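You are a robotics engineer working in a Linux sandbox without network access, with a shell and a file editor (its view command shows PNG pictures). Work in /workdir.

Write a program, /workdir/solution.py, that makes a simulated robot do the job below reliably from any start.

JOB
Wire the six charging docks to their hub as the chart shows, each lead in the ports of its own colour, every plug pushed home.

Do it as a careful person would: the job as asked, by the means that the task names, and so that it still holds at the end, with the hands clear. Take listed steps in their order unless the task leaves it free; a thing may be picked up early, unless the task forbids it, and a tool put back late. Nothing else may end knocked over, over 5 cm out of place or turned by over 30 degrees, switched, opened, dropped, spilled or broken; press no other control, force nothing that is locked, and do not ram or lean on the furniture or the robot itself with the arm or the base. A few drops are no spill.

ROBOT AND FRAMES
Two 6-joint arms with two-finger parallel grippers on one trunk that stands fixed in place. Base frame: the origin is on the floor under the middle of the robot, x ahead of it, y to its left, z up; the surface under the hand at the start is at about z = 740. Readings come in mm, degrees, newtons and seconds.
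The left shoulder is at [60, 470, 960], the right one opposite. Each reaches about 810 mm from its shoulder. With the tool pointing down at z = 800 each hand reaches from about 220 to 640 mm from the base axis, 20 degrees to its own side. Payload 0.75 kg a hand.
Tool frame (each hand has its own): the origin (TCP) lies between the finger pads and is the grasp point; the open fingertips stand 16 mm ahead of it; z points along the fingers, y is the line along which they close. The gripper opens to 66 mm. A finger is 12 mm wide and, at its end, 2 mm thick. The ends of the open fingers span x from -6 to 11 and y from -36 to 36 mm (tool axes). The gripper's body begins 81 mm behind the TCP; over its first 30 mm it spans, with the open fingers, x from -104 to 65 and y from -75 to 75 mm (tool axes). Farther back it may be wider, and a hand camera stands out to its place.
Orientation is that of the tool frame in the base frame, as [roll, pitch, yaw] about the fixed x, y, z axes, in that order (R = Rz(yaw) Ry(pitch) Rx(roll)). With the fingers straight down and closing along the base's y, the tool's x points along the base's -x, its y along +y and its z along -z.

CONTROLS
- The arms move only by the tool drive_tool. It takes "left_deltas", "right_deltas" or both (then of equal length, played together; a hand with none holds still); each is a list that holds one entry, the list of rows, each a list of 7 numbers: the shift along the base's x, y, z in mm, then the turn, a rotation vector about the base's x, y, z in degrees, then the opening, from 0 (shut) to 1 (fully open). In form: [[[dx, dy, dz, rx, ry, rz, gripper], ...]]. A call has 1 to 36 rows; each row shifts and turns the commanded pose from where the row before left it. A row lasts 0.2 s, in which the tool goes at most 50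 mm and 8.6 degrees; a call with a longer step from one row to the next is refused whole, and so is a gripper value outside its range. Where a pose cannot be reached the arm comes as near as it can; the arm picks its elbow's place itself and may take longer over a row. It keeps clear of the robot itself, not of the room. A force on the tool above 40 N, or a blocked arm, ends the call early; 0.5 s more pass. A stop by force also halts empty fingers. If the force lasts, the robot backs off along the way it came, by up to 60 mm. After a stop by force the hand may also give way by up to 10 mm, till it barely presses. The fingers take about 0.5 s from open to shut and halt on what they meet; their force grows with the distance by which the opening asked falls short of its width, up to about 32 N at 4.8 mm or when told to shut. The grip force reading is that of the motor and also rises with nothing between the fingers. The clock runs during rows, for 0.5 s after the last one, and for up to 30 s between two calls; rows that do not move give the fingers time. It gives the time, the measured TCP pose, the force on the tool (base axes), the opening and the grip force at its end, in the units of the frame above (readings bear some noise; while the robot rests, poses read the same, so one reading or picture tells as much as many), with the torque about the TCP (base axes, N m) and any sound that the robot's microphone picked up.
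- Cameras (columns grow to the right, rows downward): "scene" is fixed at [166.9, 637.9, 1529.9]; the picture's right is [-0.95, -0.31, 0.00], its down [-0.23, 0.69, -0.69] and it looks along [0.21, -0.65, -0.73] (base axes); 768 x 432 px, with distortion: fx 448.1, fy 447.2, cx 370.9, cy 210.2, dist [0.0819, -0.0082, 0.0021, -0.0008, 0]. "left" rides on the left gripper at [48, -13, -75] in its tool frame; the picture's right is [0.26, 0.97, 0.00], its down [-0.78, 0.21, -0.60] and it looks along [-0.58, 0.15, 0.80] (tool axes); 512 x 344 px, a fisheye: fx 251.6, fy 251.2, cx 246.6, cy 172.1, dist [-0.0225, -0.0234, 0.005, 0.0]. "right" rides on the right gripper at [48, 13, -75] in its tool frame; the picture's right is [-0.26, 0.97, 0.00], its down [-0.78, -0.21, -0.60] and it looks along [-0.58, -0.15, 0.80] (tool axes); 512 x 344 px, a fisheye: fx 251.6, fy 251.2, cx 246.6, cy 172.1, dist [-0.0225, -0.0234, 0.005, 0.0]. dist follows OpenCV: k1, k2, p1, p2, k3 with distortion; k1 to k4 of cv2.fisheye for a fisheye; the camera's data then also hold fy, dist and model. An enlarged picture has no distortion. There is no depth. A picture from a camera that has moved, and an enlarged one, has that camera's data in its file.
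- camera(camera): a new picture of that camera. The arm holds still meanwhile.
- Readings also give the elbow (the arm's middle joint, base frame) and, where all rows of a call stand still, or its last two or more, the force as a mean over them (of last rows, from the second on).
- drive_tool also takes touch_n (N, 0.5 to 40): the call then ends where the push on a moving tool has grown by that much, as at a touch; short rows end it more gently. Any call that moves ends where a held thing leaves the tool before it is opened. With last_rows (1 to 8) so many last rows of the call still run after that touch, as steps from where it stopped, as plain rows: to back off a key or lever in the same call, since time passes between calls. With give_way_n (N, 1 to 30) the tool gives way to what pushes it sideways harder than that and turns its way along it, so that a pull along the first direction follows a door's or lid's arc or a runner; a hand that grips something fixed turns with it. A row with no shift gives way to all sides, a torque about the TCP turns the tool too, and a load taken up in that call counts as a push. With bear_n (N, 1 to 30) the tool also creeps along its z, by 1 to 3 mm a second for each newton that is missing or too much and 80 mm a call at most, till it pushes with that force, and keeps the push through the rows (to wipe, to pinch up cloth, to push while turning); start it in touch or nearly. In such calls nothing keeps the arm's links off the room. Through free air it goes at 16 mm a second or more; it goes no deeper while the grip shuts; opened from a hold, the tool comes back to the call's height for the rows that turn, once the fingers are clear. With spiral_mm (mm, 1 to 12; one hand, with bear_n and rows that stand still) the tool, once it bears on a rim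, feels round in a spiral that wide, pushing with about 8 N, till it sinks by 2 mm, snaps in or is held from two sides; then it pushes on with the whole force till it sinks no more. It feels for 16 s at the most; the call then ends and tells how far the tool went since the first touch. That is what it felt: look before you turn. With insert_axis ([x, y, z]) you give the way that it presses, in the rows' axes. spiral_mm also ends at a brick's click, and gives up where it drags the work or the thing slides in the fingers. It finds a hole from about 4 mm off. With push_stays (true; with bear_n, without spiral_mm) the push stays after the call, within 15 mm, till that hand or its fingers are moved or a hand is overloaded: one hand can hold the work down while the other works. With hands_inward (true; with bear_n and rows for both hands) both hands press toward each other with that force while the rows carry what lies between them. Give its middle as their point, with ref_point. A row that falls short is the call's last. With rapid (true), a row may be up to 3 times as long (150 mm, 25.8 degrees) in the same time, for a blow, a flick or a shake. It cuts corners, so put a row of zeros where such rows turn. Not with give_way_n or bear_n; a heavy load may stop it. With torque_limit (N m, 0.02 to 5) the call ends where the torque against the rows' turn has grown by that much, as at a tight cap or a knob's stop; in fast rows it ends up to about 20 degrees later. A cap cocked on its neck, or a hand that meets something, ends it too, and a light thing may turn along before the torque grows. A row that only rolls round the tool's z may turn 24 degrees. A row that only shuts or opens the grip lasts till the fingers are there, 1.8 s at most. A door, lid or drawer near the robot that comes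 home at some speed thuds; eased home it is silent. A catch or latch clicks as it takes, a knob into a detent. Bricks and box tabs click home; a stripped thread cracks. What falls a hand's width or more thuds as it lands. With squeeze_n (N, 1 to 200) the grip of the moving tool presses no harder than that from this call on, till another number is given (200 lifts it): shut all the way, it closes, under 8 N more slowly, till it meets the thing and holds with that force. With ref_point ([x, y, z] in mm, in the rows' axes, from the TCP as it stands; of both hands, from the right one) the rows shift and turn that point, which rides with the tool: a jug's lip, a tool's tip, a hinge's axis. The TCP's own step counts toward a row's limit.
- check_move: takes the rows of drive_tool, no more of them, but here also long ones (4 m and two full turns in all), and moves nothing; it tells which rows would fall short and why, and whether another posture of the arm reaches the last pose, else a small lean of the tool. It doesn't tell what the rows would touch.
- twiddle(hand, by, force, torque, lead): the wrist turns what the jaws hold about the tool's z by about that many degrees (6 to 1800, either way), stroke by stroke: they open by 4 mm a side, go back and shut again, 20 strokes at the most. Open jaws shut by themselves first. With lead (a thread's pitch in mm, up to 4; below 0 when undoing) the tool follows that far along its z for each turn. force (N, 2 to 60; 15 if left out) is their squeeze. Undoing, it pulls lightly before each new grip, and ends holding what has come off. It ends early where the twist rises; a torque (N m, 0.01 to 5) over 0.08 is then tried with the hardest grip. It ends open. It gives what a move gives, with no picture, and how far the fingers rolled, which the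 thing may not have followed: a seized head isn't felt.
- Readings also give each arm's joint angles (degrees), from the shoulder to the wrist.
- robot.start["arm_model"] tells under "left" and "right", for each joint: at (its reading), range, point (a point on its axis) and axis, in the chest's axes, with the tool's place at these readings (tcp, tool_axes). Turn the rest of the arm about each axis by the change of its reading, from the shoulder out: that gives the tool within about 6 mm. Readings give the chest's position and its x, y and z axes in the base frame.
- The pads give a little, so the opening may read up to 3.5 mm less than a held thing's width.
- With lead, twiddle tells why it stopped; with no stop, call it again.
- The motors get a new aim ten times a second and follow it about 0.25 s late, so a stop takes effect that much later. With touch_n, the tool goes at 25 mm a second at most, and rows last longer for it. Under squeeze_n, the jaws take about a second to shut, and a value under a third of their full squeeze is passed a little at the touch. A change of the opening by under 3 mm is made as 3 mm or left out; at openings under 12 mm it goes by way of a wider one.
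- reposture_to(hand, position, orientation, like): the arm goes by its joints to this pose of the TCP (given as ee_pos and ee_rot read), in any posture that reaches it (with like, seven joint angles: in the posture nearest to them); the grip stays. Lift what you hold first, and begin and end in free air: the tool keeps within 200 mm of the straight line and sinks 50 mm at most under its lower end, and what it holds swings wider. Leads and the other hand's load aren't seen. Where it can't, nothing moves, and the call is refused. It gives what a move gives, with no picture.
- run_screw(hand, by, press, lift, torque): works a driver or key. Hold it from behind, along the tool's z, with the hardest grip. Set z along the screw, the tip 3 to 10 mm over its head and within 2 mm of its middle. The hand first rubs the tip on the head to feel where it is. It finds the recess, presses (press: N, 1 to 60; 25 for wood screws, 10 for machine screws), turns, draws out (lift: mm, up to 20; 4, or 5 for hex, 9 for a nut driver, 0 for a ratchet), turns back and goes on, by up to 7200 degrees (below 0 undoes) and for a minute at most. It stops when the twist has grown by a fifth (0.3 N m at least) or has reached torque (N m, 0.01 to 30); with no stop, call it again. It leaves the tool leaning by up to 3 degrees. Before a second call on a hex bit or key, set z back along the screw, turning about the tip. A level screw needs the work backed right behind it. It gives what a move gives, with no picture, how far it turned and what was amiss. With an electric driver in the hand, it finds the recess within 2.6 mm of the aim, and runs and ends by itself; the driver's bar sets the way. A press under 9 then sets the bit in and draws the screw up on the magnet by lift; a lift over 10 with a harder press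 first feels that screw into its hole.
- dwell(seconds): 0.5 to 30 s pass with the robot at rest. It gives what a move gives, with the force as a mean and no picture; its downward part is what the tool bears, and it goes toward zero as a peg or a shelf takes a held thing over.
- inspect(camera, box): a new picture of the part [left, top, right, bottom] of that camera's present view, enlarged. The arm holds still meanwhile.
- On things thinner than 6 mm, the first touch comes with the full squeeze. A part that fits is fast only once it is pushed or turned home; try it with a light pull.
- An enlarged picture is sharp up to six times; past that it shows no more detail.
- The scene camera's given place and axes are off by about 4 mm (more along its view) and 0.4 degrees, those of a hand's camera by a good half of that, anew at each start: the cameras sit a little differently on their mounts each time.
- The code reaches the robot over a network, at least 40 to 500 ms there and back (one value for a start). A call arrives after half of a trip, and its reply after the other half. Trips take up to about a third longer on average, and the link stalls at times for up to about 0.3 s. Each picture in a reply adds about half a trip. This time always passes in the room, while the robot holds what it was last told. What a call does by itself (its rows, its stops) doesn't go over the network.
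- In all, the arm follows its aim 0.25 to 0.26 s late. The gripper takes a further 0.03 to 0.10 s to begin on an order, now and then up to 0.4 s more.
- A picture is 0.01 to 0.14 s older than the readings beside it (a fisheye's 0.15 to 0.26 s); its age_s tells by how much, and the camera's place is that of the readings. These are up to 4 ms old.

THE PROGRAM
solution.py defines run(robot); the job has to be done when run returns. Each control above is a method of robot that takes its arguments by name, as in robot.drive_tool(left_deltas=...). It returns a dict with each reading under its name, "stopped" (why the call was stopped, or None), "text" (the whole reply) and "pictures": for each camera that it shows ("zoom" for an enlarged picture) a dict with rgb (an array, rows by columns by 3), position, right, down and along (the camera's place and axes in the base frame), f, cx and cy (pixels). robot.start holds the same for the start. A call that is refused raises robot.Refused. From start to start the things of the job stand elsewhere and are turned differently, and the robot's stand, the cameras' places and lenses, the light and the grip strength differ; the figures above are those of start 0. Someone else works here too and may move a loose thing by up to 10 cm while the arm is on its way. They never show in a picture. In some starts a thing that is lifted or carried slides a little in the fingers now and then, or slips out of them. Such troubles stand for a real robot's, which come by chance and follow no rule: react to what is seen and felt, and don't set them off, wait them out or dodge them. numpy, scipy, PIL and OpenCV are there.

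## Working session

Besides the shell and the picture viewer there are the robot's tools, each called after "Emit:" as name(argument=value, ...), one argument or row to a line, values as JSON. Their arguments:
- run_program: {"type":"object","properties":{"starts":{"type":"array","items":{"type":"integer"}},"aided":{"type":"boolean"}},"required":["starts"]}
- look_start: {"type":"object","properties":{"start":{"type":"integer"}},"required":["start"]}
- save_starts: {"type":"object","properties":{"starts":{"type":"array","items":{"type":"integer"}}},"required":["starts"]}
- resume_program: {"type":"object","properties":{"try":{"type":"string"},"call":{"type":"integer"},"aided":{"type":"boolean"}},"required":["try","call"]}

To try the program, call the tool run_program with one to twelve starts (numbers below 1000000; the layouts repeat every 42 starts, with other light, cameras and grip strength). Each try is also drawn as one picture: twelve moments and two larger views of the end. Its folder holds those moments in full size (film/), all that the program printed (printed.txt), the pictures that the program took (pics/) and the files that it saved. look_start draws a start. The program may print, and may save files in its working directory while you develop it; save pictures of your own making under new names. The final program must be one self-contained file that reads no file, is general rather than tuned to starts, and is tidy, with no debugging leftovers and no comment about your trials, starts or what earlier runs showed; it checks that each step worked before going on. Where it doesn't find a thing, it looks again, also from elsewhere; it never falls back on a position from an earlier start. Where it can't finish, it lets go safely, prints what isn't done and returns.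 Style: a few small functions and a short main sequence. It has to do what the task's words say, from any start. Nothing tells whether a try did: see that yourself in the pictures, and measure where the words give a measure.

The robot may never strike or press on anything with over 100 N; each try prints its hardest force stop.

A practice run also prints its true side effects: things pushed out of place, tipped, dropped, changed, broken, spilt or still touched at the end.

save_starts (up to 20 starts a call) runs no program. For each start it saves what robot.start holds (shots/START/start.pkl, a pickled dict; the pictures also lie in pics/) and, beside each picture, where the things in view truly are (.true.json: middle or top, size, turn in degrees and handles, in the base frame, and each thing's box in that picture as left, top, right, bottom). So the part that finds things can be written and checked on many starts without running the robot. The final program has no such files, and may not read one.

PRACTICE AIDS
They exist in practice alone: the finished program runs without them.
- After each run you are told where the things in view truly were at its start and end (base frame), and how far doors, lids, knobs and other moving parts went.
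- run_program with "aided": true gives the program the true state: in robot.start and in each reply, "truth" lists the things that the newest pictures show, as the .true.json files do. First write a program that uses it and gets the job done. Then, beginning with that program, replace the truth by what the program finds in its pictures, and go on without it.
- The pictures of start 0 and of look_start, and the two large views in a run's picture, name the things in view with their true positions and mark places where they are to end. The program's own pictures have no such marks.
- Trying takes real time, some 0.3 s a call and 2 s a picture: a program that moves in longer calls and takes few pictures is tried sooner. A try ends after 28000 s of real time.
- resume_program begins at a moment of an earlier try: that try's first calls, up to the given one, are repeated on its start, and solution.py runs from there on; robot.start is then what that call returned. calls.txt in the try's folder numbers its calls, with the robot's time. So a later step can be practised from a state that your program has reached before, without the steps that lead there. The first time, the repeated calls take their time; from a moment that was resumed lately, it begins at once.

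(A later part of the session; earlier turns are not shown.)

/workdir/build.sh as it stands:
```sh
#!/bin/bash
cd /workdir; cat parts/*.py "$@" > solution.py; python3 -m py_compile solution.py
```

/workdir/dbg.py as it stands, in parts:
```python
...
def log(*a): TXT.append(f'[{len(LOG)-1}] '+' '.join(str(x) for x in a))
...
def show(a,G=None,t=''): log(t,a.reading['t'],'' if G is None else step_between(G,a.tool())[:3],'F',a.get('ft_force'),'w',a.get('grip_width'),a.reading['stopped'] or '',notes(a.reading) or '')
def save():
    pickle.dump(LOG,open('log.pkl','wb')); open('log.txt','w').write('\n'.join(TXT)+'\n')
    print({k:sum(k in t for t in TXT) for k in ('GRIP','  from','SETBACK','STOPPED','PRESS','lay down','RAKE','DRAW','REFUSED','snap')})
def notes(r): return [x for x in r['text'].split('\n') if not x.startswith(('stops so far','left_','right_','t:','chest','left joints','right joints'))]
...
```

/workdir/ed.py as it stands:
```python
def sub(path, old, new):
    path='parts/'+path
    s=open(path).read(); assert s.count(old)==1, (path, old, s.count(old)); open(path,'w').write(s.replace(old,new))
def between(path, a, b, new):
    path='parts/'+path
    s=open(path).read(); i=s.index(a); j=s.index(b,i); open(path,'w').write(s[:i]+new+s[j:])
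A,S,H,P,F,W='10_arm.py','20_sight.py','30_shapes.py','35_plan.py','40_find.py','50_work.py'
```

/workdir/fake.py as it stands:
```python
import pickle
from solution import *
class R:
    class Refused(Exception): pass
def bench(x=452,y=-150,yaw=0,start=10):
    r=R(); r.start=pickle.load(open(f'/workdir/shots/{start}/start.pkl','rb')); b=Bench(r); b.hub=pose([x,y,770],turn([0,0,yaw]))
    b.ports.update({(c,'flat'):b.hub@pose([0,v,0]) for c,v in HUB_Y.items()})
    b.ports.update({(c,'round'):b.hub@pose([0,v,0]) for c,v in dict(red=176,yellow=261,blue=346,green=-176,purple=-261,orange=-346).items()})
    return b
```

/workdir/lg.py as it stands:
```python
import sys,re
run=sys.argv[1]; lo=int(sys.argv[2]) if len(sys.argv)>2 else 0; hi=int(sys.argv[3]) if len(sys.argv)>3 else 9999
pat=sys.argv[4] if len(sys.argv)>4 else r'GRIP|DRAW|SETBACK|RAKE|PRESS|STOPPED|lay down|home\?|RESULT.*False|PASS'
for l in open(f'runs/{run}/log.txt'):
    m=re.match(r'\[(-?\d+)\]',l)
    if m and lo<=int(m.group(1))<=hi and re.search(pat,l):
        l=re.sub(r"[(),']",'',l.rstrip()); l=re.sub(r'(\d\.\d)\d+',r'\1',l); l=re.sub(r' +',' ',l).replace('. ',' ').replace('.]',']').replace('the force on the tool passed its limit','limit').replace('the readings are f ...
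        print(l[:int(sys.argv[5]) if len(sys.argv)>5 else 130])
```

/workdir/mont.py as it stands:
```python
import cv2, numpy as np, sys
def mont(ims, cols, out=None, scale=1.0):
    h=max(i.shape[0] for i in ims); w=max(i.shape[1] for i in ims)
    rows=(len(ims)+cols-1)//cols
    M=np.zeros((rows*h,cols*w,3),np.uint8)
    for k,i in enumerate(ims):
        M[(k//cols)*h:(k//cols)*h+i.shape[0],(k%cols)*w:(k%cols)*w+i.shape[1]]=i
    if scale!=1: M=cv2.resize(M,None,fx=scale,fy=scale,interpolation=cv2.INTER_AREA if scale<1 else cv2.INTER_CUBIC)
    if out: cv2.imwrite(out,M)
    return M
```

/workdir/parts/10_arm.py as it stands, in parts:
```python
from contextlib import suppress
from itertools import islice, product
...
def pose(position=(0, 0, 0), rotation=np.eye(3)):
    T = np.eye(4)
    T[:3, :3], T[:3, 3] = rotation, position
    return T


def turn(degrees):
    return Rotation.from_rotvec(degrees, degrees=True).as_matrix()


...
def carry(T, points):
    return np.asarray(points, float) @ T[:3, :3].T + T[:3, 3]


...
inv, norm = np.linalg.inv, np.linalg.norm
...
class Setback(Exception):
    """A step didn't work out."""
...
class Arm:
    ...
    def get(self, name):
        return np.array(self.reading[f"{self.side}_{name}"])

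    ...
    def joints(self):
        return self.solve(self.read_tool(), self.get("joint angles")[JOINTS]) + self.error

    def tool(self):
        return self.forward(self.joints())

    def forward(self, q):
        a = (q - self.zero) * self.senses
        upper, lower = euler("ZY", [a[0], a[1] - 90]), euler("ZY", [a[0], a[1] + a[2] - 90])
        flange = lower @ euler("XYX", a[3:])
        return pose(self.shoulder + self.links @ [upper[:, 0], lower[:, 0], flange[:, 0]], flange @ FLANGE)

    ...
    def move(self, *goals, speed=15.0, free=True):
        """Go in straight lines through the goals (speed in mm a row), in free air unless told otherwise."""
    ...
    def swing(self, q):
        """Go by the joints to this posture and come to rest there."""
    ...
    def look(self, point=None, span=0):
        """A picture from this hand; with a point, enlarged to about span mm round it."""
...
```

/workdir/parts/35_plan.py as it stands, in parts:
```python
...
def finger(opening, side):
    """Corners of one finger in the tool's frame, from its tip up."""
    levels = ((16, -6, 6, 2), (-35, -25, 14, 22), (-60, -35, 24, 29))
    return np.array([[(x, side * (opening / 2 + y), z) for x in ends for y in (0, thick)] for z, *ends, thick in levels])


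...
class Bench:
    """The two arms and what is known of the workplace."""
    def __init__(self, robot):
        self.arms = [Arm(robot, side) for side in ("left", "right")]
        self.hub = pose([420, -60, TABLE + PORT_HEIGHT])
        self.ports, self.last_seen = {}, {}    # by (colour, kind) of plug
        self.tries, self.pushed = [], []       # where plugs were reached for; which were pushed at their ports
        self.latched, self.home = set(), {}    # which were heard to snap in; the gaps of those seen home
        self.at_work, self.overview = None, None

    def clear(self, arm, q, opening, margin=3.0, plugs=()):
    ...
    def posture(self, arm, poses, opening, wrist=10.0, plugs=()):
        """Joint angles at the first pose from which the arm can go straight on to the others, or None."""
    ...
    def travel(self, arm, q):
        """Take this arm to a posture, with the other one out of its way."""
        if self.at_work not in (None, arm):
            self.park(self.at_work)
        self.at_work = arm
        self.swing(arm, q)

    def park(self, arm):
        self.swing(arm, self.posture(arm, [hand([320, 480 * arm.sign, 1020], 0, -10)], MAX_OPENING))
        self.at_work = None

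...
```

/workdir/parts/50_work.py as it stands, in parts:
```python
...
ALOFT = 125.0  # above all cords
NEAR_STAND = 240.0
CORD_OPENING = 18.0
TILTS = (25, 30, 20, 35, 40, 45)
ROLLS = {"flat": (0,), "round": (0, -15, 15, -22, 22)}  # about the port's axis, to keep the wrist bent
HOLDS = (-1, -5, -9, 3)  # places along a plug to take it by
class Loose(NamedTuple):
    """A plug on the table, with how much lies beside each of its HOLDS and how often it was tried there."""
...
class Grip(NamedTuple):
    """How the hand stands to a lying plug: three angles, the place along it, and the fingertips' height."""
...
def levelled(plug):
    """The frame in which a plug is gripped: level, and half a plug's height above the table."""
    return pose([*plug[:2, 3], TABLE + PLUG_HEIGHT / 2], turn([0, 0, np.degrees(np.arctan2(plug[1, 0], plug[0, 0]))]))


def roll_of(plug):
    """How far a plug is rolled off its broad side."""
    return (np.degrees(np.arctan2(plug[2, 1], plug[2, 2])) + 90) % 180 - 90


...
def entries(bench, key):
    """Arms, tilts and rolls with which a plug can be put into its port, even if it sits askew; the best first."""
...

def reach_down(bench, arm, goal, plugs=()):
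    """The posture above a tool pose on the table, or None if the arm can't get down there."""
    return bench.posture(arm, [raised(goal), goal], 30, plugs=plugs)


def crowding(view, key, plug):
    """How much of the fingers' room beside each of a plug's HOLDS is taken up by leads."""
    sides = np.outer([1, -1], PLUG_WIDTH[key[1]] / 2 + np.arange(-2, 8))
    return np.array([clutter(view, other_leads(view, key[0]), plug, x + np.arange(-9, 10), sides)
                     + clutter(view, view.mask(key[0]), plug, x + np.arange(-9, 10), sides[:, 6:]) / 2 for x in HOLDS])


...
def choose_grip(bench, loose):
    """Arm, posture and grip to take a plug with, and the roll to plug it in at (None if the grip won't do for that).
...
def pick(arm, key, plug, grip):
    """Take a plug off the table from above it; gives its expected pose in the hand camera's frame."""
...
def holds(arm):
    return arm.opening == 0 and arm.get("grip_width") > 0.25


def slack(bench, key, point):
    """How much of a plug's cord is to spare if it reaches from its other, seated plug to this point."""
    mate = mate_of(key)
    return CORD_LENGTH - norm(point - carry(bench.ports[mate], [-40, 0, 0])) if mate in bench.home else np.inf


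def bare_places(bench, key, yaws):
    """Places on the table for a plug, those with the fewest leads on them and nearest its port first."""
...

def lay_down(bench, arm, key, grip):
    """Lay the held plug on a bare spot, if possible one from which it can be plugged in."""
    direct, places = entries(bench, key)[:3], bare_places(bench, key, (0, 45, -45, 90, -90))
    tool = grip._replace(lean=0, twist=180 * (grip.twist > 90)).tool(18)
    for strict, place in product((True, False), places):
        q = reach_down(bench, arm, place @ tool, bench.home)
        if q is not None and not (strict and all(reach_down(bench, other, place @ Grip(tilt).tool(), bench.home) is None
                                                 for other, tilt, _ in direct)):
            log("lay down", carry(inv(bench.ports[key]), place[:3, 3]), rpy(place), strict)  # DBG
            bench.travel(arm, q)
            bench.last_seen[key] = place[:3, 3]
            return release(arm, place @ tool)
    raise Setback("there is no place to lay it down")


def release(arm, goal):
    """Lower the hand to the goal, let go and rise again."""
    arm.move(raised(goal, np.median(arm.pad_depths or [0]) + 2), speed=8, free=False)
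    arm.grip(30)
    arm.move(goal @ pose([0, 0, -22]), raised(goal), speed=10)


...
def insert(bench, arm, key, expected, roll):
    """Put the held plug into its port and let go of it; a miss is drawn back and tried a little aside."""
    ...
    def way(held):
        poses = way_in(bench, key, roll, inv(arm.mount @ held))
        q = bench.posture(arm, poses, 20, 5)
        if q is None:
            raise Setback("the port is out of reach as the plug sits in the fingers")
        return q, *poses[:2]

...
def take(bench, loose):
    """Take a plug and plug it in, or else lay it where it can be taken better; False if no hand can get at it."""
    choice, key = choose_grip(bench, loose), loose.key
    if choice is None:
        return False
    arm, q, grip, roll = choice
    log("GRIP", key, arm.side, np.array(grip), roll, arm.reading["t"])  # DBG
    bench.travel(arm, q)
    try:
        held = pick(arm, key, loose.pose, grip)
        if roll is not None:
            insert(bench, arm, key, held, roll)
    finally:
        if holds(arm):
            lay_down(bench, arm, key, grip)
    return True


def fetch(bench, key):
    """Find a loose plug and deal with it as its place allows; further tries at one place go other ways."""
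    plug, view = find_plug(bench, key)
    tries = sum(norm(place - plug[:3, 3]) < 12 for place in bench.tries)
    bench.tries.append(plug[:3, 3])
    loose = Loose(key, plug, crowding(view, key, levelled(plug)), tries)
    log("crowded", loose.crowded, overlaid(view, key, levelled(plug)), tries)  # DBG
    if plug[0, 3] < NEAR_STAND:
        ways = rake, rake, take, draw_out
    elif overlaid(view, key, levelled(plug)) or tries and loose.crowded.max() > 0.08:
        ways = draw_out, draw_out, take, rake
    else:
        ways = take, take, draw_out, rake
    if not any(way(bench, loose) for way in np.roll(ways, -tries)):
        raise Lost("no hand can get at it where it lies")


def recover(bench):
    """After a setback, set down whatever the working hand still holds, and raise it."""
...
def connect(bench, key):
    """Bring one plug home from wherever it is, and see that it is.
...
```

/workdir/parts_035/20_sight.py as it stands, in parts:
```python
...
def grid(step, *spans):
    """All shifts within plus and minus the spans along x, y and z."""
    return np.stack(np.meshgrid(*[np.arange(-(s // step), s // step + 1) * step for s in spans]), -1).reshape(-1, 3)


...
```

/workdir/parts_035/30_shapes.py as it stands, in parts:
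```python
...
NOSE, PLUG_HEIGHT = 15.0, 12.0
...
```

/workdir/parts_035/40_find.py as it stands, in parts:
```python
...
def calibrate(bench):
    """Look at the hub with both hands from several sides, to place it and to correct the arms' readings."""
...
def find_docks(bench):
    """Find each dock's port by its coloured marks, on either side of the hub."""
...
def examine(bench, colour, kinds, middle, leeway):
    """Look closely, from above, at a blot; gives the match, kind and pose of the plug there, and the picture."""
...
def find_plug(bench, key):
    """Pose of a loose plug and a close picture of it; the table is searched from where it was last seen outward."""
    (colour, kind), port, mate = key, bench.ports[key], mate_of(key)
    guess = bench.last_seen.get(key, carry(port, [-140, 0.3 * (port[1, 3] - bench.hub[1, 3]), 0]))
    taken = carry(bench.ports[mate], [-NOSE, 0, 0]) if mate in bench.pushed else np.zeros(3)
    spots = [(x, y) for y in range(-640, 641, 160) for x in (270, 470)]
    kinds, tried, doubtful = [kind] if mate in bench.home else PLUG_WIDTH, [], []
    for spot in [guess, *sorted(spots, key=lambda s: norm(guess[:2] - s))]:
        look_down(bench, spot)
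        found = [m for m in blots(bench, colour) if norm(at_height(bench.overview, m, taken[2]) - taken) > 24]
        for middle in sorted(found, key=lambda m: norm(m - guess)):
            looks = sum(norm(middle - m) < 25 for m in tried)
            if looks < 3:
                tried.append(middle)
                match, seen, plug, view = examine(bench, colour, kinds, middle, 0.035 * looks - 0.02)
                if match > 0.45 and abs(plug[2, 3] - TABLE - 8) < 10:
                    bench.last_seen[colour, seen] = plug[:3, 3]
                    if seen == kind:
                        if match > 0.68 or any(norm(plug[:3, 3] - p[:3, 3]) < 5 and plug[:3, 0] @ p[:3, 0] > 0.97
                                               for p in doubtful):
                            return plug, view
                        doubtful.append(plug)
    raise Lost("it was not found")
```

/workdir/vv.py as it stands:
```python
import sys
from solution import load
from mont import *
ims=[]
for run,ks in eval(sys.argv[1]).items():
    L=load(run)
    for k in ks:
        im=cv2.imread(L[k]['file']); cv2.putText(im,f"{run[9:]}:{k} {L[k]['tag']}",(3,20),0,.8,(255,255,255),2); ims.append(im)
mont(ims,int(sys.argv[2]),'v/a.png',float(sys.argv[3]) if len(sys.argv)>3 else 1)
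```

View /workdir/v/a.png

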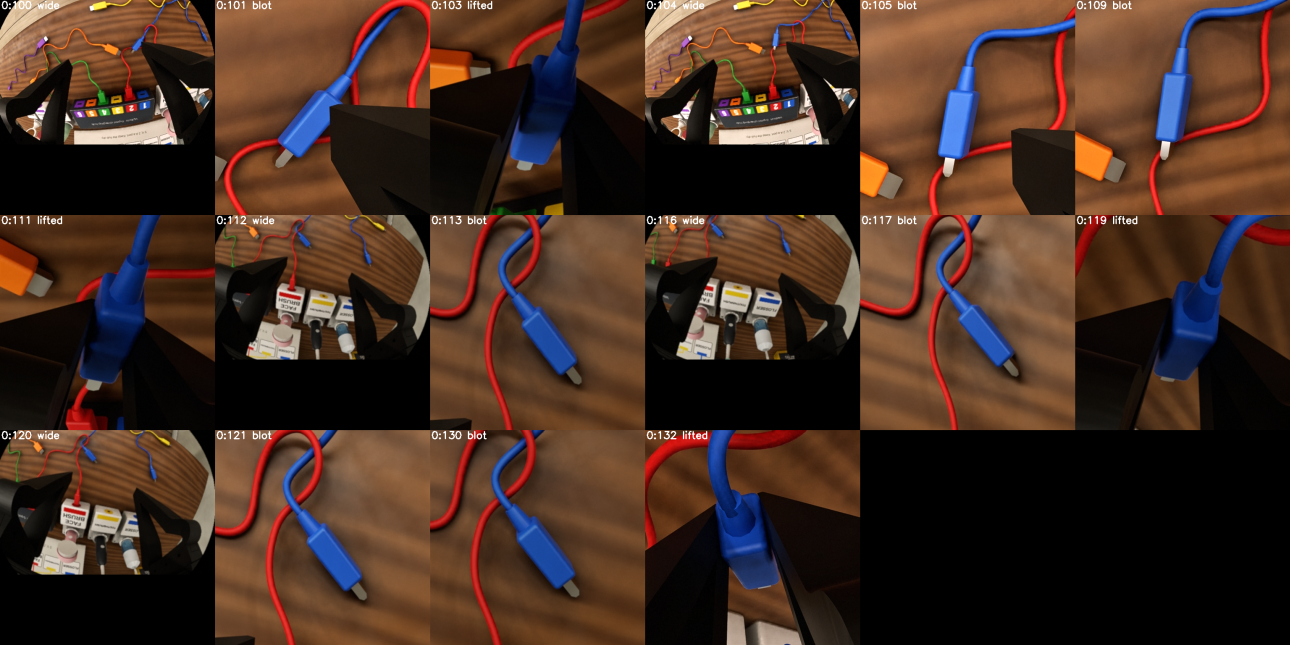

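```bash
cd /workdir && for s in 3 24 31; do python3 lg.py 034_start$s 0 999 'ROLL|rolled|shut' 100 | grep -A2 ROLL | grep -v '^--' | head -12; done | awk '{printf "%s | ", $0} NR%3==0{print ""}' | cut -c1-220
```

```text
[28] ROLL green flat right 10 0 -36.0 | [28] shut 118.1 [1.2 0.7 2.2] F [ 0.8 2.5 -0.9] w 5.3 | [28] rolled 122.3 [-0.1 -0.3 4.8] F [-1.8 -0.9 -0.8] w 5.3 | 
[37] ROLL green flat right 10 0 36.0 | [37] shut 178.7 [2.7 2.5 4.6] F [-0.7 -0.1 1.2] w 0.0 | [41] shut 205.4 [0.3 0.7 4.3] F [1.1 2.3 2.1] w 16.0 | 
[45] ROLL green flat right 0 0 -36.0 | [45] shut 236.7 [-0.6 0.4 2.3] F [-2.1 -3.2 1.5] w 2.2 | [45] rolled 240.8 [-1.7 -0.9 6.1] F [ 1.2 -0.6 0.4] w 2.2 | 
[49] ROLL green flat right 10 0 36.0 | [49] shut 266.6 [1.3 1.1 5.4] F [-0.8 -1 1.3] w 0.0 | [52] ROLL green flat right 10 0 -36.0 | 
[26] ROLL green flat right 0 0 -36.0 | [26] shut 122.0 [1.6 1.7 3.3] F [-1 2.1 1 ] w 5.4 | [26] rolled 126.3 [ 2.6 -0.7 4.8] F [1.3 1.2 0.7] w 5.3 | 
[35] ROLL green flat right 0 0 36.0 | [35] shut 187.8 [1.6 1 3.0] F [-0.5 -1.6 1.9] w 0.0 | [39] shut 216.4 [1.6 1.2 3.2] F [ 0 -3.1 3.9] w 15.8 | 
[43] ROLL green flat right 0 0 -36.0 | [43] shut 249.9 [0.7 1.7 4.1] F [-1.6 -3.9 2.1] w 0.0 | [46] ROLL green flat right 0 0 36.0 | 
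[46] shut 277.4 [2.3 1.1 2.3] F [ 0.6 -0.4 0.7] w 0.0 | [49] ROLL green flat right 0 0 -36.0 | [49] shut 305.3 [1.9 1.9 3.9 ] F [ 0.3 -0.2 0.9] w 0.0 | 
[25] ROLL green flat right 10 0 -36.0 | [25] shut 120.4 [ 0.4 0.2 -2.8] F [1.4 0.2 1.7] w 5.2 | [25] rolled 124.6 [ 0.4 -2.0 0.0] F [-0.5 -0.8 -0.1] w 5.2 | 
[34] ROLL green flat right 10 0 36.0 | [34] shut 188.4 [3.4 1.0 1.1] F [-0.2 0.2 2.6] w 0.0 | [38] shut 219.0 [ 1.8 0.5 -1.2] F [-1.3 -0.6 1.1] w 15.7 | 
[42] ROLL green flat right 10 0 -36.0 | [42] shut 253.8 [ 0.9 0.5 -2.8] F [1.1 2 0.8] w 0.0 | [45] ROLL green flat right 10 0 36.0 | 
[45] shut 283.7 [2.1 0.8 0.4] F [-0.6 -0.3 2.1] w 0.0 | [48] ROLL green flat right 10 0 -36.0 | [48] shut 313.6 [ 2.0 1.9 -2.5] F [-1.4 -1.7 1.3] w 0.0 | 
```

```bash
cd /workdir && python3 vv.py "{'034_start3':[28,29,30,31],'034_start24':[26,27,28,29],'034_start31':[25,26,27,28]}" 4 0.55
```

```text
(no output)
```

View /workdir/v/a.png

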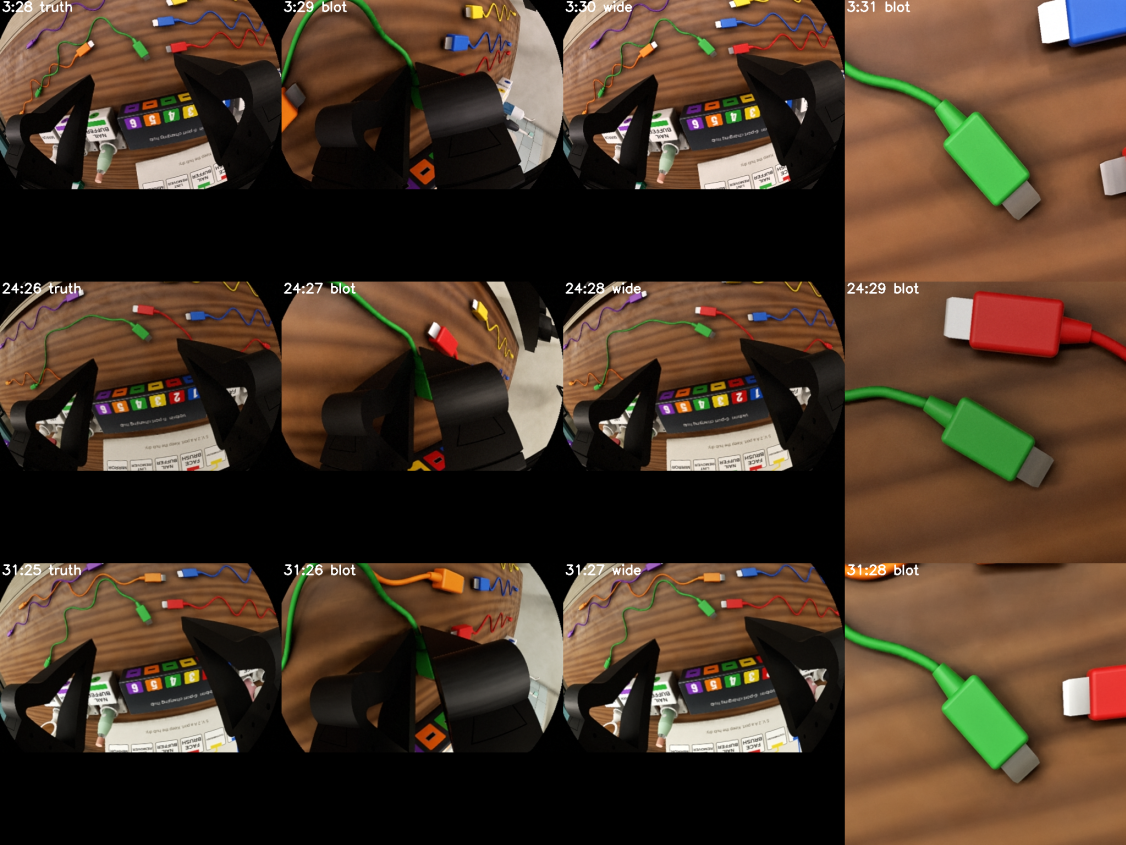

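```bash
cd /workdir; cat > t_hand.py <<'E'
from fake import *
from scipy.spatial import ConvexHull, cKDTree
def dense(pts,n=4000):
    h=ConvexHull(pts,qhull_options='QJ'); rng=np.random.default_rng(0); s=h.simplices[rng.integers(len(h.simplices),size=n)]
    w=rng.dirichlet([.5,.5,.5],n); return np.einsum('ni,nij->nj',w,pts[s])
def parts(o):
    box=lambda x0,x1,y,z0,z1: np.array(list(product((x0,x1),(-y,y),(z0,z1))),float)
    F=[finger(o,s) for s in (1,-1)]
    return np.concatenate([dense(f[:2].reshape(-1,3)) for f in F]+[dense(f[1:].reshape(-1,3)) for f in F]), np.concatenate([dense(box(-35,15,76,-80,-110)),dense(box(-116,-65,30,-92,-118)),dense(box(40,65,25,-72,-100)),dense(box(-35,35,35,-80,-200))])
b=bench(452,-100)
def meet(place,giver,taker,g,t,lean):
    G=place@pose(rotation=turn([-lean*giver.sign,0,0]))@g.tool(12); T=place@pose(rotation=turn([(90-lean)*giver.sign,0,0]))@t.tool(30)
    return G,T
L,Rr=b.arms
for g in (Grip(-10,0,0,11),Grip(0,0,0,11),Grip(10,0,0,11),Grip(20,0,180,11),Grip(32,0,180,11)):
    out=[]
    for tt in (20,25,40):
        G,T=meet(pose([330,0,810]),L,Rr,g,Grip(tt,0,0,-9),45)
        out.append([round(cKDTree(carry(G,a)).query(carry(T,c))[0].min()) for a,c in zip(parts(11),parts(30))])
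    print(g[:4],out, 'G z',G[:3,2].round(2))
    for x in (300,330,360):
      s=''
      for y in (-150,-100,-50,0,50,100,150):
        for lean in (35,45,55):
            G,T=meet(pose([x,y,810]),L,Rr,g,Grip(25,0,0,-9),lean)
            a=b.posture(L,[G,G@pose([0,0,-50])],20,5) is not None; c=b.posture(Rr,[T@pose([0,0,-60]),T],30,8) is not None
            s+='#' if a and c else 'g' if a else 't' if c else '.'
        s+=' '
      print('  ',x,s)
E
python3 t_hand.py
```

```text
(-10, 0, 0, 11) [[7, 34], [7, 40], [8, 57]] G z [-0.17 -0.7  -0.7 ]
   300 ggg ggg ggg ggg ggg ggg ggg 
   330 ##g ##g ##g ### ### ### ### 
   360 tt. tt. tt. tt. ttt t.t ttt 
(0, 0, 0, 11) [[2, 26], [3, 29], [4, 44]] G z [ 0.   -0.71 -0.71]
   300 ggg ggg ggg ggg ggg ggg ggg 
   330 ##g ##g ##g ### ### ### ### 
   360 ##g ##g ##g ##g ### #g# ### 
(10, 0, 0, 11) [[0, 20], [0, 22], [1, 30]] G z [ 0.17 -0.7  -0.7 ]
   300 ggg ggg ggg ggg ggg ggg ggg 
   330 ##g ##g ##g ### ### ### ### 
   360 ##g ##g ##g ##g ### #g# ### 
(20, 0, 180, 11) [[6, 36], [6, 41], [7, 58]] G z [-0.34 -0.66 -0.66]
   300 .gg ggg ggg ggg ggg ggg ggg 
   330 ttg ##g ##g ### ### ### ### 
   360 tt. ##g ##g ##g ### #g# ### 
(32, 0, 180, 11) [[9, 49], [9, 56], [9, 77]] G z [-0.53 -0.6  -0.6 ]
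   300 ... ggg ggg ggg ggg ggg ggg 
   330 tt. ttg ##g ### ### ### ### 
   360 tt. tt. tt. tt. ttt t.t t#t 
```

```bash
cd /workdir && cat > e.py <<'E'
from ed import *
sub(A,'from contextlib import suppress','from contextlib import contextmanager, suppress')
sub(P,'''        self.at_work, self.overview = None, None
''','''        self.on_edge = {}                      # whether a flat plug was last felt to stand on its edge
        self.at_work, self.overview = None, None
''')
sub(F,'examine(bench, colour, kinds, middle, 0.035 * looks - 0.02)','examine(bench, colour, kinds, middle, leeway + 0.035 * looks)')
sub(F,'''    for spot in [guess, *sorted(''','''    leeway = 0.2 if bench.on_edge.get(key) else -0.02
    for spot in [guess, *sorted(''')
sub(W,'''def reach_down(''','''def edge_grips(bench, key):
    """Arms and grips that can pass a standing plug on to a hand that reaches its port, with that hand's entry."""
    return [(arm, Grip(tilt, 0, twist, NOSE - 2), entry) for entry in entries(bench, key)[:3]
            for arm in bench.arms if arm is not entry[0] for tilt, twist in ((-10, 0), (20, 180), (0, 0))]


def reach_down(''')
between(W,'def lay_down(','    tool = grip._replace','''def holds_on_edge(arm, key):
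    return key[1] == "flat" and PLUG_HEIGHT - 3 < arm.get("grip_width") < PLUG_HEIGHT - 0.6


def lay_down(bench, arm, key, grip):
    """Lay the held plug on a bare spot, if possible one from which it can be plugged in."""
    bench.on_edge[key] = holds_on_edge(arm, key)
    usual = [(other, Grip(tilt)) for other, tilt, _ in entries(bench, key)[:3]]
    takers = [way[:2] for way in edge_grips(bench, key)] if bench.on_edge[key] else usual
    places = bare_places(bench, key, (0, 45, -45, 90, -90))
''')
sub(W,'''all(reach_down(bench, other, place @ Grip(tilt).tool(), bench.home) is None
                                                 for other, tilt, _ in direct)):''','''all(reach_down(bench, other, place @ later.tool(), bench.home) is None
                                                 for other, later in takers)):''')
sub(W,'''def release(arm, goal):''','''@contextmanager
def minding(bench, arm, key, grip):
    """Whatever happens meanwhile, a plug that is left in this hand is laid down."""
    try:
        yield
    finally:
        if holds(arm):
            lay_down(bench, arm, key, grip)


def pass_over(bench, giver, taker, held, grip):
    """Pass a plug between hands that stand at right angles; gives its expected pose in the taker's camera frame."""
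    def approach(arm, goal):
        q = bench.posture(arm, [goal @ BACK, goal], 30, 5)
        if q is None:
            raise Setback("the hands can't meet")
        bench.swing(arm, q)
        arm.move(goal, speed=5)

    approach(giver, pose(MEETING, turn([-45 * giver.sign, 0, 0])) @ inv(giver.mount @ held))
    plug = giver.tool() @ giver.mount @ held @ pose(rotation=turn([90 * giver.sign, 0, 0]))
    tool = grip.tool() @ pose([0, -np.median(taker.pad_sides or [0]), -np.median(taker.pad_depths or [0])])
    bench.at_work = taker
    try:
        taker.grip(30)
        approach(taker, plug @ tool)
        show(taker, plug @ tool, "meet"); TAG[0] = "meet"; taker.look(plug[:3, 3], 90)  # DBG
        taker.grip(0)
        show(taker, plug @ tool, "taken")  # DBG
        if taker.get("grip_width") < PLUG_HEIGHT - 3:
            raise Setback("the other hand missed it")
        bench.at_work = giver
    finally:
        bench.at_work.grip(24)
        bench.at_work.move(bench.at_work.tool() @ BACK, speed=8)
    return inv(tool @ taker.mount)


def release(arm, goal):''')
sub(W,'''NEAR_STAND = 240.0
''','''NEAR_STAND = 240.0
MEETING = np.array([332.0, 0.0, 815.0])  # where one hand passes a plug to the other
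BACK = pose([0, 0, -50])
''')
sub(W,'''    try:
        held = pick(arm, key, loose.pose, grip)
        if roll is not None:
            insert(bench, arm, key, held, roll)
    finally:
        if holds(arm):
            lay_down(bench, arm, key, grip)
    return True
''','''    with minding(bench, arm, key, grip):
        held = pick(arm, key, loose.pose, grip)
        if roll is not None and not holds_on_edge(arm, key):
            insert(bench, arm, key, held, roll)
    return True


def take_standing(bench, loose):
    """Take a flat plug that stands on its edge, and pass it to the other hand to plug in; False if no hand can."""
    key = loose.key
    for giver, grip, (taker, tilt, roll) in edge_grips(bench, key):
        q, rear = reach_down(bench, giver, levelled(loose.pose) @ grip.tool(), bench.home), Grip(tilt, along=-9)
        if q is not None and slack(bench, key, MEETING) > 0:
            log("HANDOVER", key, giver.side, np.array(grip), tilt)  # DBG
            bench.travel(giver, q)
            with minding(bench, giver, key, grip), minding(bench, taker, key, rear):
                held = pick(giver, key, loose.pose, grip)
                if holds_on_edge(giver, key):
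                    insert(bench, taker, key, pass_over(bench, giver, taker, held, rear), roll)
            return True
    return False
''')
sub(W,'''    else:
        ways = take, take, draw_out, rake
''','''    elif key[1] == "flat" and abs(roll_of(plug)) > 45:
        ways = take_standing, take_standing, take, draw_out
    else:
        ways = take, take, draw_out, rake
''')
E
python3 e.py; sed -i "s/'RAKE','DRAW'/'RAKE','DRAW','HANDOVER'/" dbg.py; sed -i "s/GRIP|DRAW|SETBACK/GRIP|HANDOVER|DRAW|SETBACK/" lg.py
cat > e9.py <<'E'

def run(robot):
    bench=Bench(robot)
    try:
        for arm in bench.arms: bench.park(arm)
        calibrate(bench); find_docks(bench)
        for colour,back in (('red',0),('green',0),('blue',1),('purple',0)):
            key=(colour,'flat'); out=[]
            try:
                for _ in range(2):
                    plug,view=find_plug(bench,key)
                    loose=Loose(key,plug,crowding(view,key,levelled(plug)),0)
                    arm,q,grip,roll=choose_grip(bench,loose)
                    if roll is not None: break
                    take(bench,loose)
                grip=grip._replace(along=-9,rise=0); other=bench.arms[arm is bench.arms[0]]; front=Grip(-10,0,0,NOSE-2)
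                bench.travel(arm,q)
                with minding(bench,arm,key,grip), minding(bench,other,key,front):
                    held=pick(arm,key,plug,grip)
                    held=pass_over(bench,arm,other,held,front); out.append(f"{other.side} w{float(other.get('grip_width')):.1f}")
                    if back:
                        bench.travel(other,other.joints())
                        insert(bench,arm,key,pass_over(bench,other,arm,held,grip),roll); out.append('in')
                if not back:
                    plug,view=find_plug(bench,key); out.append(f'roll{roll_of(plug):.0f}')
            except Setback as s:
                out.append('!'+str(s)); recover(bench)
            connect(bench,key); out.append(str(key in bench.home))
            print(colour,' '.join(out))
    finally: save()
E
./build.sh dbg.py e9.py; cat > t_h2.py <<'E'
from fake import *
for x in (452,502,552):
  b=bench(x,-100)
  for giver,taker in (b.arms,b.arms[::-1]):
    place=pose(MEETING,turn([-45*giver.sign,0,0]))
    f=lambda arm,G: int(b.posture(arm,[G@BACK,G],30,5) is not None)
    print(x,giver.side,[f(giver,place@Grip(t,0,w,13).tool()) for t,w in ((-10,0),(20,180),(0,0))],[f(taker,place@pose(rotation=turn([90*giver.sign,0,0]))@Grip(t,0,0,-9).tool()) for t in TILTS])
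E
python3 t_h2.py
```

```text
452 left [1, 1, 1] [1, 0, 1, 0, 0, 0]
452 right [1, 1, 1] [1, 0, 1, 0, 0, 0]
502 left [1, 1, 1] [1, 0, 1, 0, 0, 0]
502 right [1, 1, 1] [1, 0, 1, 0, 0, 0]
552 left [1, 1, 1] [1, 0, 1, 0, 0, 0]
552 right [1, 1, 1] [1, 0, 1, 0, 0, 0]
```

```bash
cd /workdir && cat > t_h2.py <<'E'
from fake import *
b=bench(452,-100)
for M in product((332,350,370),(0,),(815,850,880,900)):
  for giver,taker in (b.arms,):
    place=pose(M,turn([-45*giver.sign,0,0]))
    f=lambda arm,G: int(b.posture(arm,[G@BACK,G],30,5) is not None)
    print(M,[f(giver,place@Grip(t,0,w,13).tool()) for t,w in ((-10,0),(20,180),(0,0))],[f(taker,place@pose(rotation=turn([90*giver.sign,0,0]))@Grip(t,0,0,-9).tool()) for t in TILTS])
E
python3 t_h2.py
```

```text
(332, 0, 815) [1, 1, 1] [1, 0, 1, 0, 0, 0]
(332, 0, 850) [1, 1, 1] [1, 1, 0, 0, 0, 0]
(332, 0, 880) [1, 1, 1] [1, 1, 0, 1, 1, 0]
(332, 0, 900) [1, 1, 1] [0, 1, 0, 1, 1, 1]
(350, 0, 815) [1, 1, 1] [1, 1, 1, 1, 0, 0]
(350, 0, 850) [1, 1, 1] [1, 1, 0, 1, 1, 1]
(350, 0, 880) [1, 1, 1] [0, 1, 0, 1, 1, 1]
(350, 0, 900) [1, 1, 1] [0, 1, 1, 1, 1, 1]
(370, 0, 815) [0, 1, 1] [1, 1, 1, 1, 1, 0]
(370, 0, 850) [0, 1, 1] [1, 1, 1, 1, 1, 1]
(370, 0, 880) [0, 1, 1] [0, 1, 1, 1, 1, 1]
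(370, 0, 900) [1, 1, 1] [0, 1, 1, 1, 1, 1]
```

```bash
cd /workdir && cat > e.py <<'E'
from ed import *
between(W,'def pass_over(','def release(','''def meeting(bench, holders):
    """Postures from which two arms go straight to a plug in the air, given their tools' poses in its frame."""
    for shift in grid(20, 20, 60, 20)[np.argsort(norm(grid(20, 20, 60, 20), axis=1))]:
        plug = pose(MEETING + shift, turn([-45 * holders[0][0].sign, 0, 0]))
        postures = [bench.posture(arm, [plug @ tool @ BACK, plug @ tool], 30) for arm, tool in holders]
        if all(q is not None for q in postures):
            return postures
    raise Setback("the hands can't meet")


def pass_over(bench, giver, taker, held, grip):
    """Pass a plug between hands that stand at right angles; gives its expected pose in the taker's camera frame."""
    plug, quarter = giver.mount @ held, pose(rotation=turn([90 * giver.sign, 0, 0]))
    tool = grip.tool() @ pose([0, -np.median(taker.pad_sides or [0]), -np.median(taker.pad_depths or [0])])
    offer, ready = meeting(bench, [(giver, inv(plug)), (taker, quarter @ tool)])
    bench.swing(giver, offer)
    giver.move(giver.forward(offer) @ inv(BACK))
    bench.at_work = taker
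    try:
        taker.grip(30)
        bench.swing(taker, ready)
        taker.move(giver.tool() @ plug @ quarter @ tool, speed=5)
        show(taker, giver.tool() @ plug @ quarter @ tool, "meet"); TAG[0] = "meet"; taker.look((giver.tool() @ plug)[:3, 3], 90)  # DBG
        taker.grip(0)
        show(taker, giver.tool() @ plug @ quarter @ tool, "taken")  # DBG
        if taker.get("grip_width") < PLUG_HEIGHT - 3:
            raise Setback("the other hand missed it")
        bench.at_work = giver
    finally:
        bench.at_work.grip(24)
        bench.at_work.move(bench.at_work.tool() @ BACK, speed=8)
    return inv(tool @ taker.mount)


''')
sub(W,'[332.0, 0.0, 815.0]','[350.0, 0.0, 830.0]')
E
python3 e.py; ./build.sh dbg.py e9.py; cat > t_h2.py <<'E'
from fake import *
b=bench(452,-100)
for giver,taker in (b.arms,b.arms[::-1]):
  out=''
  for (t,w),tt in product(((-10,0),(20,180),(0,0)),TILTS):
    try: meeting(b,[(giver,Grip(t,0,w,13).tool()),(taker,pose(rotation=turn([90*giver.sign,0,0]))@Grip(tt,0,0,-9).tool())]); out+='#'
    except Setback: out+='.'
  try: meeting(b,[(giver,Grip(25,0,0,-9).tool()),(taker,pose(rotation=turn([90*giver.sign,0,0]))@Grip(-10,0,0,13).tool())]); out+=' #'
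  except Setback: out+=' .'
  print(out)
E
python3 t_h2.py
```

```text
################## #
################## #
```

Emit:
run_program(
  starts=[3,27,31],
  aided=true,
)

```text
start 3: the program ran to its end; ended at 688 s after 462 calls; force stops 0; side effects: none; picture: runs/036_start3/film.png
truly, at the start (base frame, mm): blue lead middle [368.0, 132.0, 742.0]; flat blue plug middle [358.0, -37.0, 746.0], turned 177.0 degrees; round blue plug middle [377.0, 301.0, 746.0], turned -3.0 degrees; yellow lead middle [292.0, 167.0, 742.0]; flat yellow plug middle [318.0, -1.0, 746.0], turned -171.0 degrees; round yellow plug middle [267.0, 335.0, 746.0], turned 9.0 degrees; red lead middle [410.0, 144.0, 742.0]; flat red plug middle [410.0, -26.0, 746.0], turned -180.0 degrees; round red plug middle [409.0, 314.0, 746.0], turned 0.0 degrees; green lead middle [450.0, -276.0, 742.0]; flat green plug middle [458.0, -107.0, 746.0], turned -2.0 degrees; round green plug middle [443.0, -446.0, 746.0], turned 178.0 degrees; purple lead middle [276.0, -183.0, 742.0]; flat purple plug middle [261.0, -15.0, 746.0], turned 5.0 degrees; round purple plug middle [291.0, -353.0, 746.0], turned -175.0 degrees; orange lead middle [404.0, -370.0, 742.0]
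truly, at the end (base frame, mm): blue lead middle [350.0, 112.0, 752.0]; flat blue plug middle [487.0, 40.0, 771.0], turned -90.0 degrees; round blue plug middle [352.0, 238.0, 746.0], turned -49.0 degrees; yellow lead middle [291.0, 167.0, 742.0]; flat yellow plug middle [318.0, -1.0, 746.0], turned -171.0 degrees; round yellow plug middle [267.0, 335.0, 746.0], turned 9.0 degrees; red lead middle [372.0, 96.0, 752.0]; flat red plug middle [487.0, 4.0, 770.0], turned -89.0 degrees; round red plug middle [381.0, 244.0, 746.0], turned -29.0 degrees; green lead middle [375.0, -164.0, 748.0]; flat green plug middle [487.0, -68.0, 770.0], turned -90.0 degrees; round green plug middle [394.0, -299.0, 746.0], turned -130.0 degrees; purple lead middle [334.0, -175.0, 749.0]; flat purple plug middle [487.0, -140.0, 770.0], turned -90.0 degrees; round purple plug middle [276.0, -298.0, 746.0], turned -161.0 degrees; orange lead middle [403.0, -370.0, 742.0]
red right w11.0 roll19 True
green left w11.0 roll21 True
blue right w11.0 in True
purple left w11.3 roll68 True
{'GRIP': 6, '  from': 4, 'SETBACK': 2, 'STOPPED': 0, 'PRESS': 0, 'lay down': 5, 'RAKE': 0, 'DRAW': 1, 'HANDOVER': 0, 'REFUSED': 4, 'snap': 4}

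start 27: the program ran to its end; ended at 1259 s after 792 calls; force stops 0; side effects: none; picture: runs/036_start27/film.png
truly, at the start (base frame, mm): blue lead middle [374.0, 215.0, 742.0]; flat blue plug middle [380.0, 45.0, 746.0], turned -178.0 degrees; round blue plug middle [368.0, 385.0, 746.0], turned 2.0 degrees; yellow lead middle [283.0, 221.0, 742.0]; flat yellow plug middle [274.0, 51.0, 746.0], turned 177.0 degrees; round yellow plug middle [292.0, 390.0, 746.0], turned -3.0 degrees; red lead middle [449.0, 158.0, 742.0]; flat red plug middle [462.0, -12.0, 746.0], turned -176.0 degrees; round red plug middle [435.0, 327.0, 746.0], turned 4.0 degrees; green lead middle [407.0, -222.0, 742.0]; flat green plug middle [411.0, -53.0, 746.0], turned -1.0 degrees; round green plug middle [403.0, -392.0, 746.0], turned 179.0 degrees; purple lead middle [350.0, -332.0, 757.0]; flat purple plug middle [310.0, -170.0, 749.0], turned -74.0 degrees; round purple plug middle [407.0, -491.0, 747.0], turned -66.0 degrees; orange lead middle [341.0, -281.0, 742.0]
truly, at the end (base frame, mm): blue lead middle [468.0, 103.0, 764.0]; flat blue plug middle [485.0, 88.0, 770.0], turned -84.0 degrees; round blue plug middle [405.0, 60.0, 746.0], turned -88.0 degrees; yellow lead middle [283.0, 221.0, 742.0]; flat yellow plug middle [274.0, 51.0, 746.0], turned 178.0 degrees; round yellow plug middle [292.0, 390.0, 746.0], turned -3.0 degrees; red lead middle [351.0, 22.0, 750.0]; flat red plug middle [487.0, 54.0, 770.0], turned -88.0 degrees; round red plug middle [292.0, 112.0, 749.0], turned -6.0 degrees; green lead middle [391.0, -86.0, 766.0]; flat green plug middle [487.0, -18.0, 770.0], turned -90.0 degrees; round green plug middle [337.0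, -219.0, 746.0], turned 166.0 degrees; purple lead middle [364.0, -194.0, 753.0]; flat purple plug middle [487.0, -90.0, 770.0], turned -90.0 degrees; round purple plug middle [368.0, -348.0, 746.0], turned -146.0 degrees; orange lead middle [351.0, -281.0, 742.0]
red right w10.9 roll67 True
green left w10.9 roll-1 True
blue right w10.9 in False
purple !it doesn't lie as it was seen True
{'GRIP': 6, '  from': 7, 'SETBACK': 0, 'STOPPED': 0, 'PRESS': 14, 'lay down': 7, 'RAKE': 0, 'DRAW': 1, 'HANDOVER': 2, 'REFUSED': 4, 'snap': 4}

start 31: the program ran to its end; ended at 787 s after 495 calls; force stops 0; side effects: cd lead4 flat on the floor; cd lead4 round on the floor; picture: runs/036_start31/film.png
truly, at the start (base frame, mm): blue lead middle [384.0, 30.0, 742.0]; flat blue plug middle [385.0, -140.0, 746.0], turned -180.0 degrees; round blue plug middle [383.0, 199.0, 746.0], turned 0.0 degrees; yellow lead middle [321.0, 11.0, 742.0]; flat yellow plug middle [335.0, -158.0, 746.0], turned -175.0 degrees; round yellow plug middle [306.0, 180.0, 746.0], turned 5.0 degrees; red lead middle [464.0, -15.0, 742.0]; flat red plug middle [442.0, -184.0, 746.0], turned 172.0 degrees; round red plug middle [487.0, 153.0, 746.0], turned -8.0 degrees; green lead middle [502.0, -366.0, 742.0]; flat green plug middle [495.0, -198.0, 746.0], turned 2.0 degrees; round green plug middle [509.0, -537.0, 746.0], turned -178.0 degrees; purple lead middle [344.0, -484.0, 743.0]; flat purple plug middle [323.0, -313.0, 746.0], turned 6.0 degrees; round purple plug middle [364.0, -655.0, 746.0], turned -174.0 degrees; orange lead middle [348.0, -379.0, 743.0]
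truly, at the end (base frame, mm): blue lead middle [424.0, -3.0, 748.0]; flat blue plug middle [537.0, -111.0, 770.0], turned -89.0 degrees; round blue plug middle [377.0, 162.0, 746.0], turned 9.0 degrees; yellow lead middle [317.0, 11.0, 742.0]; flat yellow plug middle [335.0, -158.0, 746.0], turned -175.0 degrees; round yellow plug middle [306.0, 180.0, 746.0], turned 5.0 degrees; red lead middle [450.0, -28.0, 748.0]; flat red plug middle [537.0, -146.0, 770.0], turned -90.0 degrees; round red plug middle [451.0, 140.0, 746.0], turned -12.0 degrees; green lead middle [400.0, -223.0, 754.0]; flat green plug middle [537.0, -218.0, 771.0], turned -90.0 degrees; round green plug middle [398.0, -322.0, 746.0], turned -139.0 degrees; flat purple plug middle [201.0, 188.0, 9.0], turned 10.0 degrees; orange lead middle [303.0, -328.0, 741.0]; flat orange plug middle [388.0, -210.0, 746.0], turned -3.0 degrees; round orange plug middle [285.0, -461.0, 746.0], turned -150.0 degrees
red left w10.8 roll76 True
green left w10.8 roll1 True
blue left w10.8 in True
purple left w11.2 !there is no place to lay it down False
{'GRIP': 6, '  from': 3, 'SETBACK': 2, 'STOPPED': 0, 'PRESS': 0, 'lay down': 7, 'RAKE': 0, 'DRAW': 0, 'HANDOVER': 2, 'REFUSED': 6, 'snap': 3}
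```

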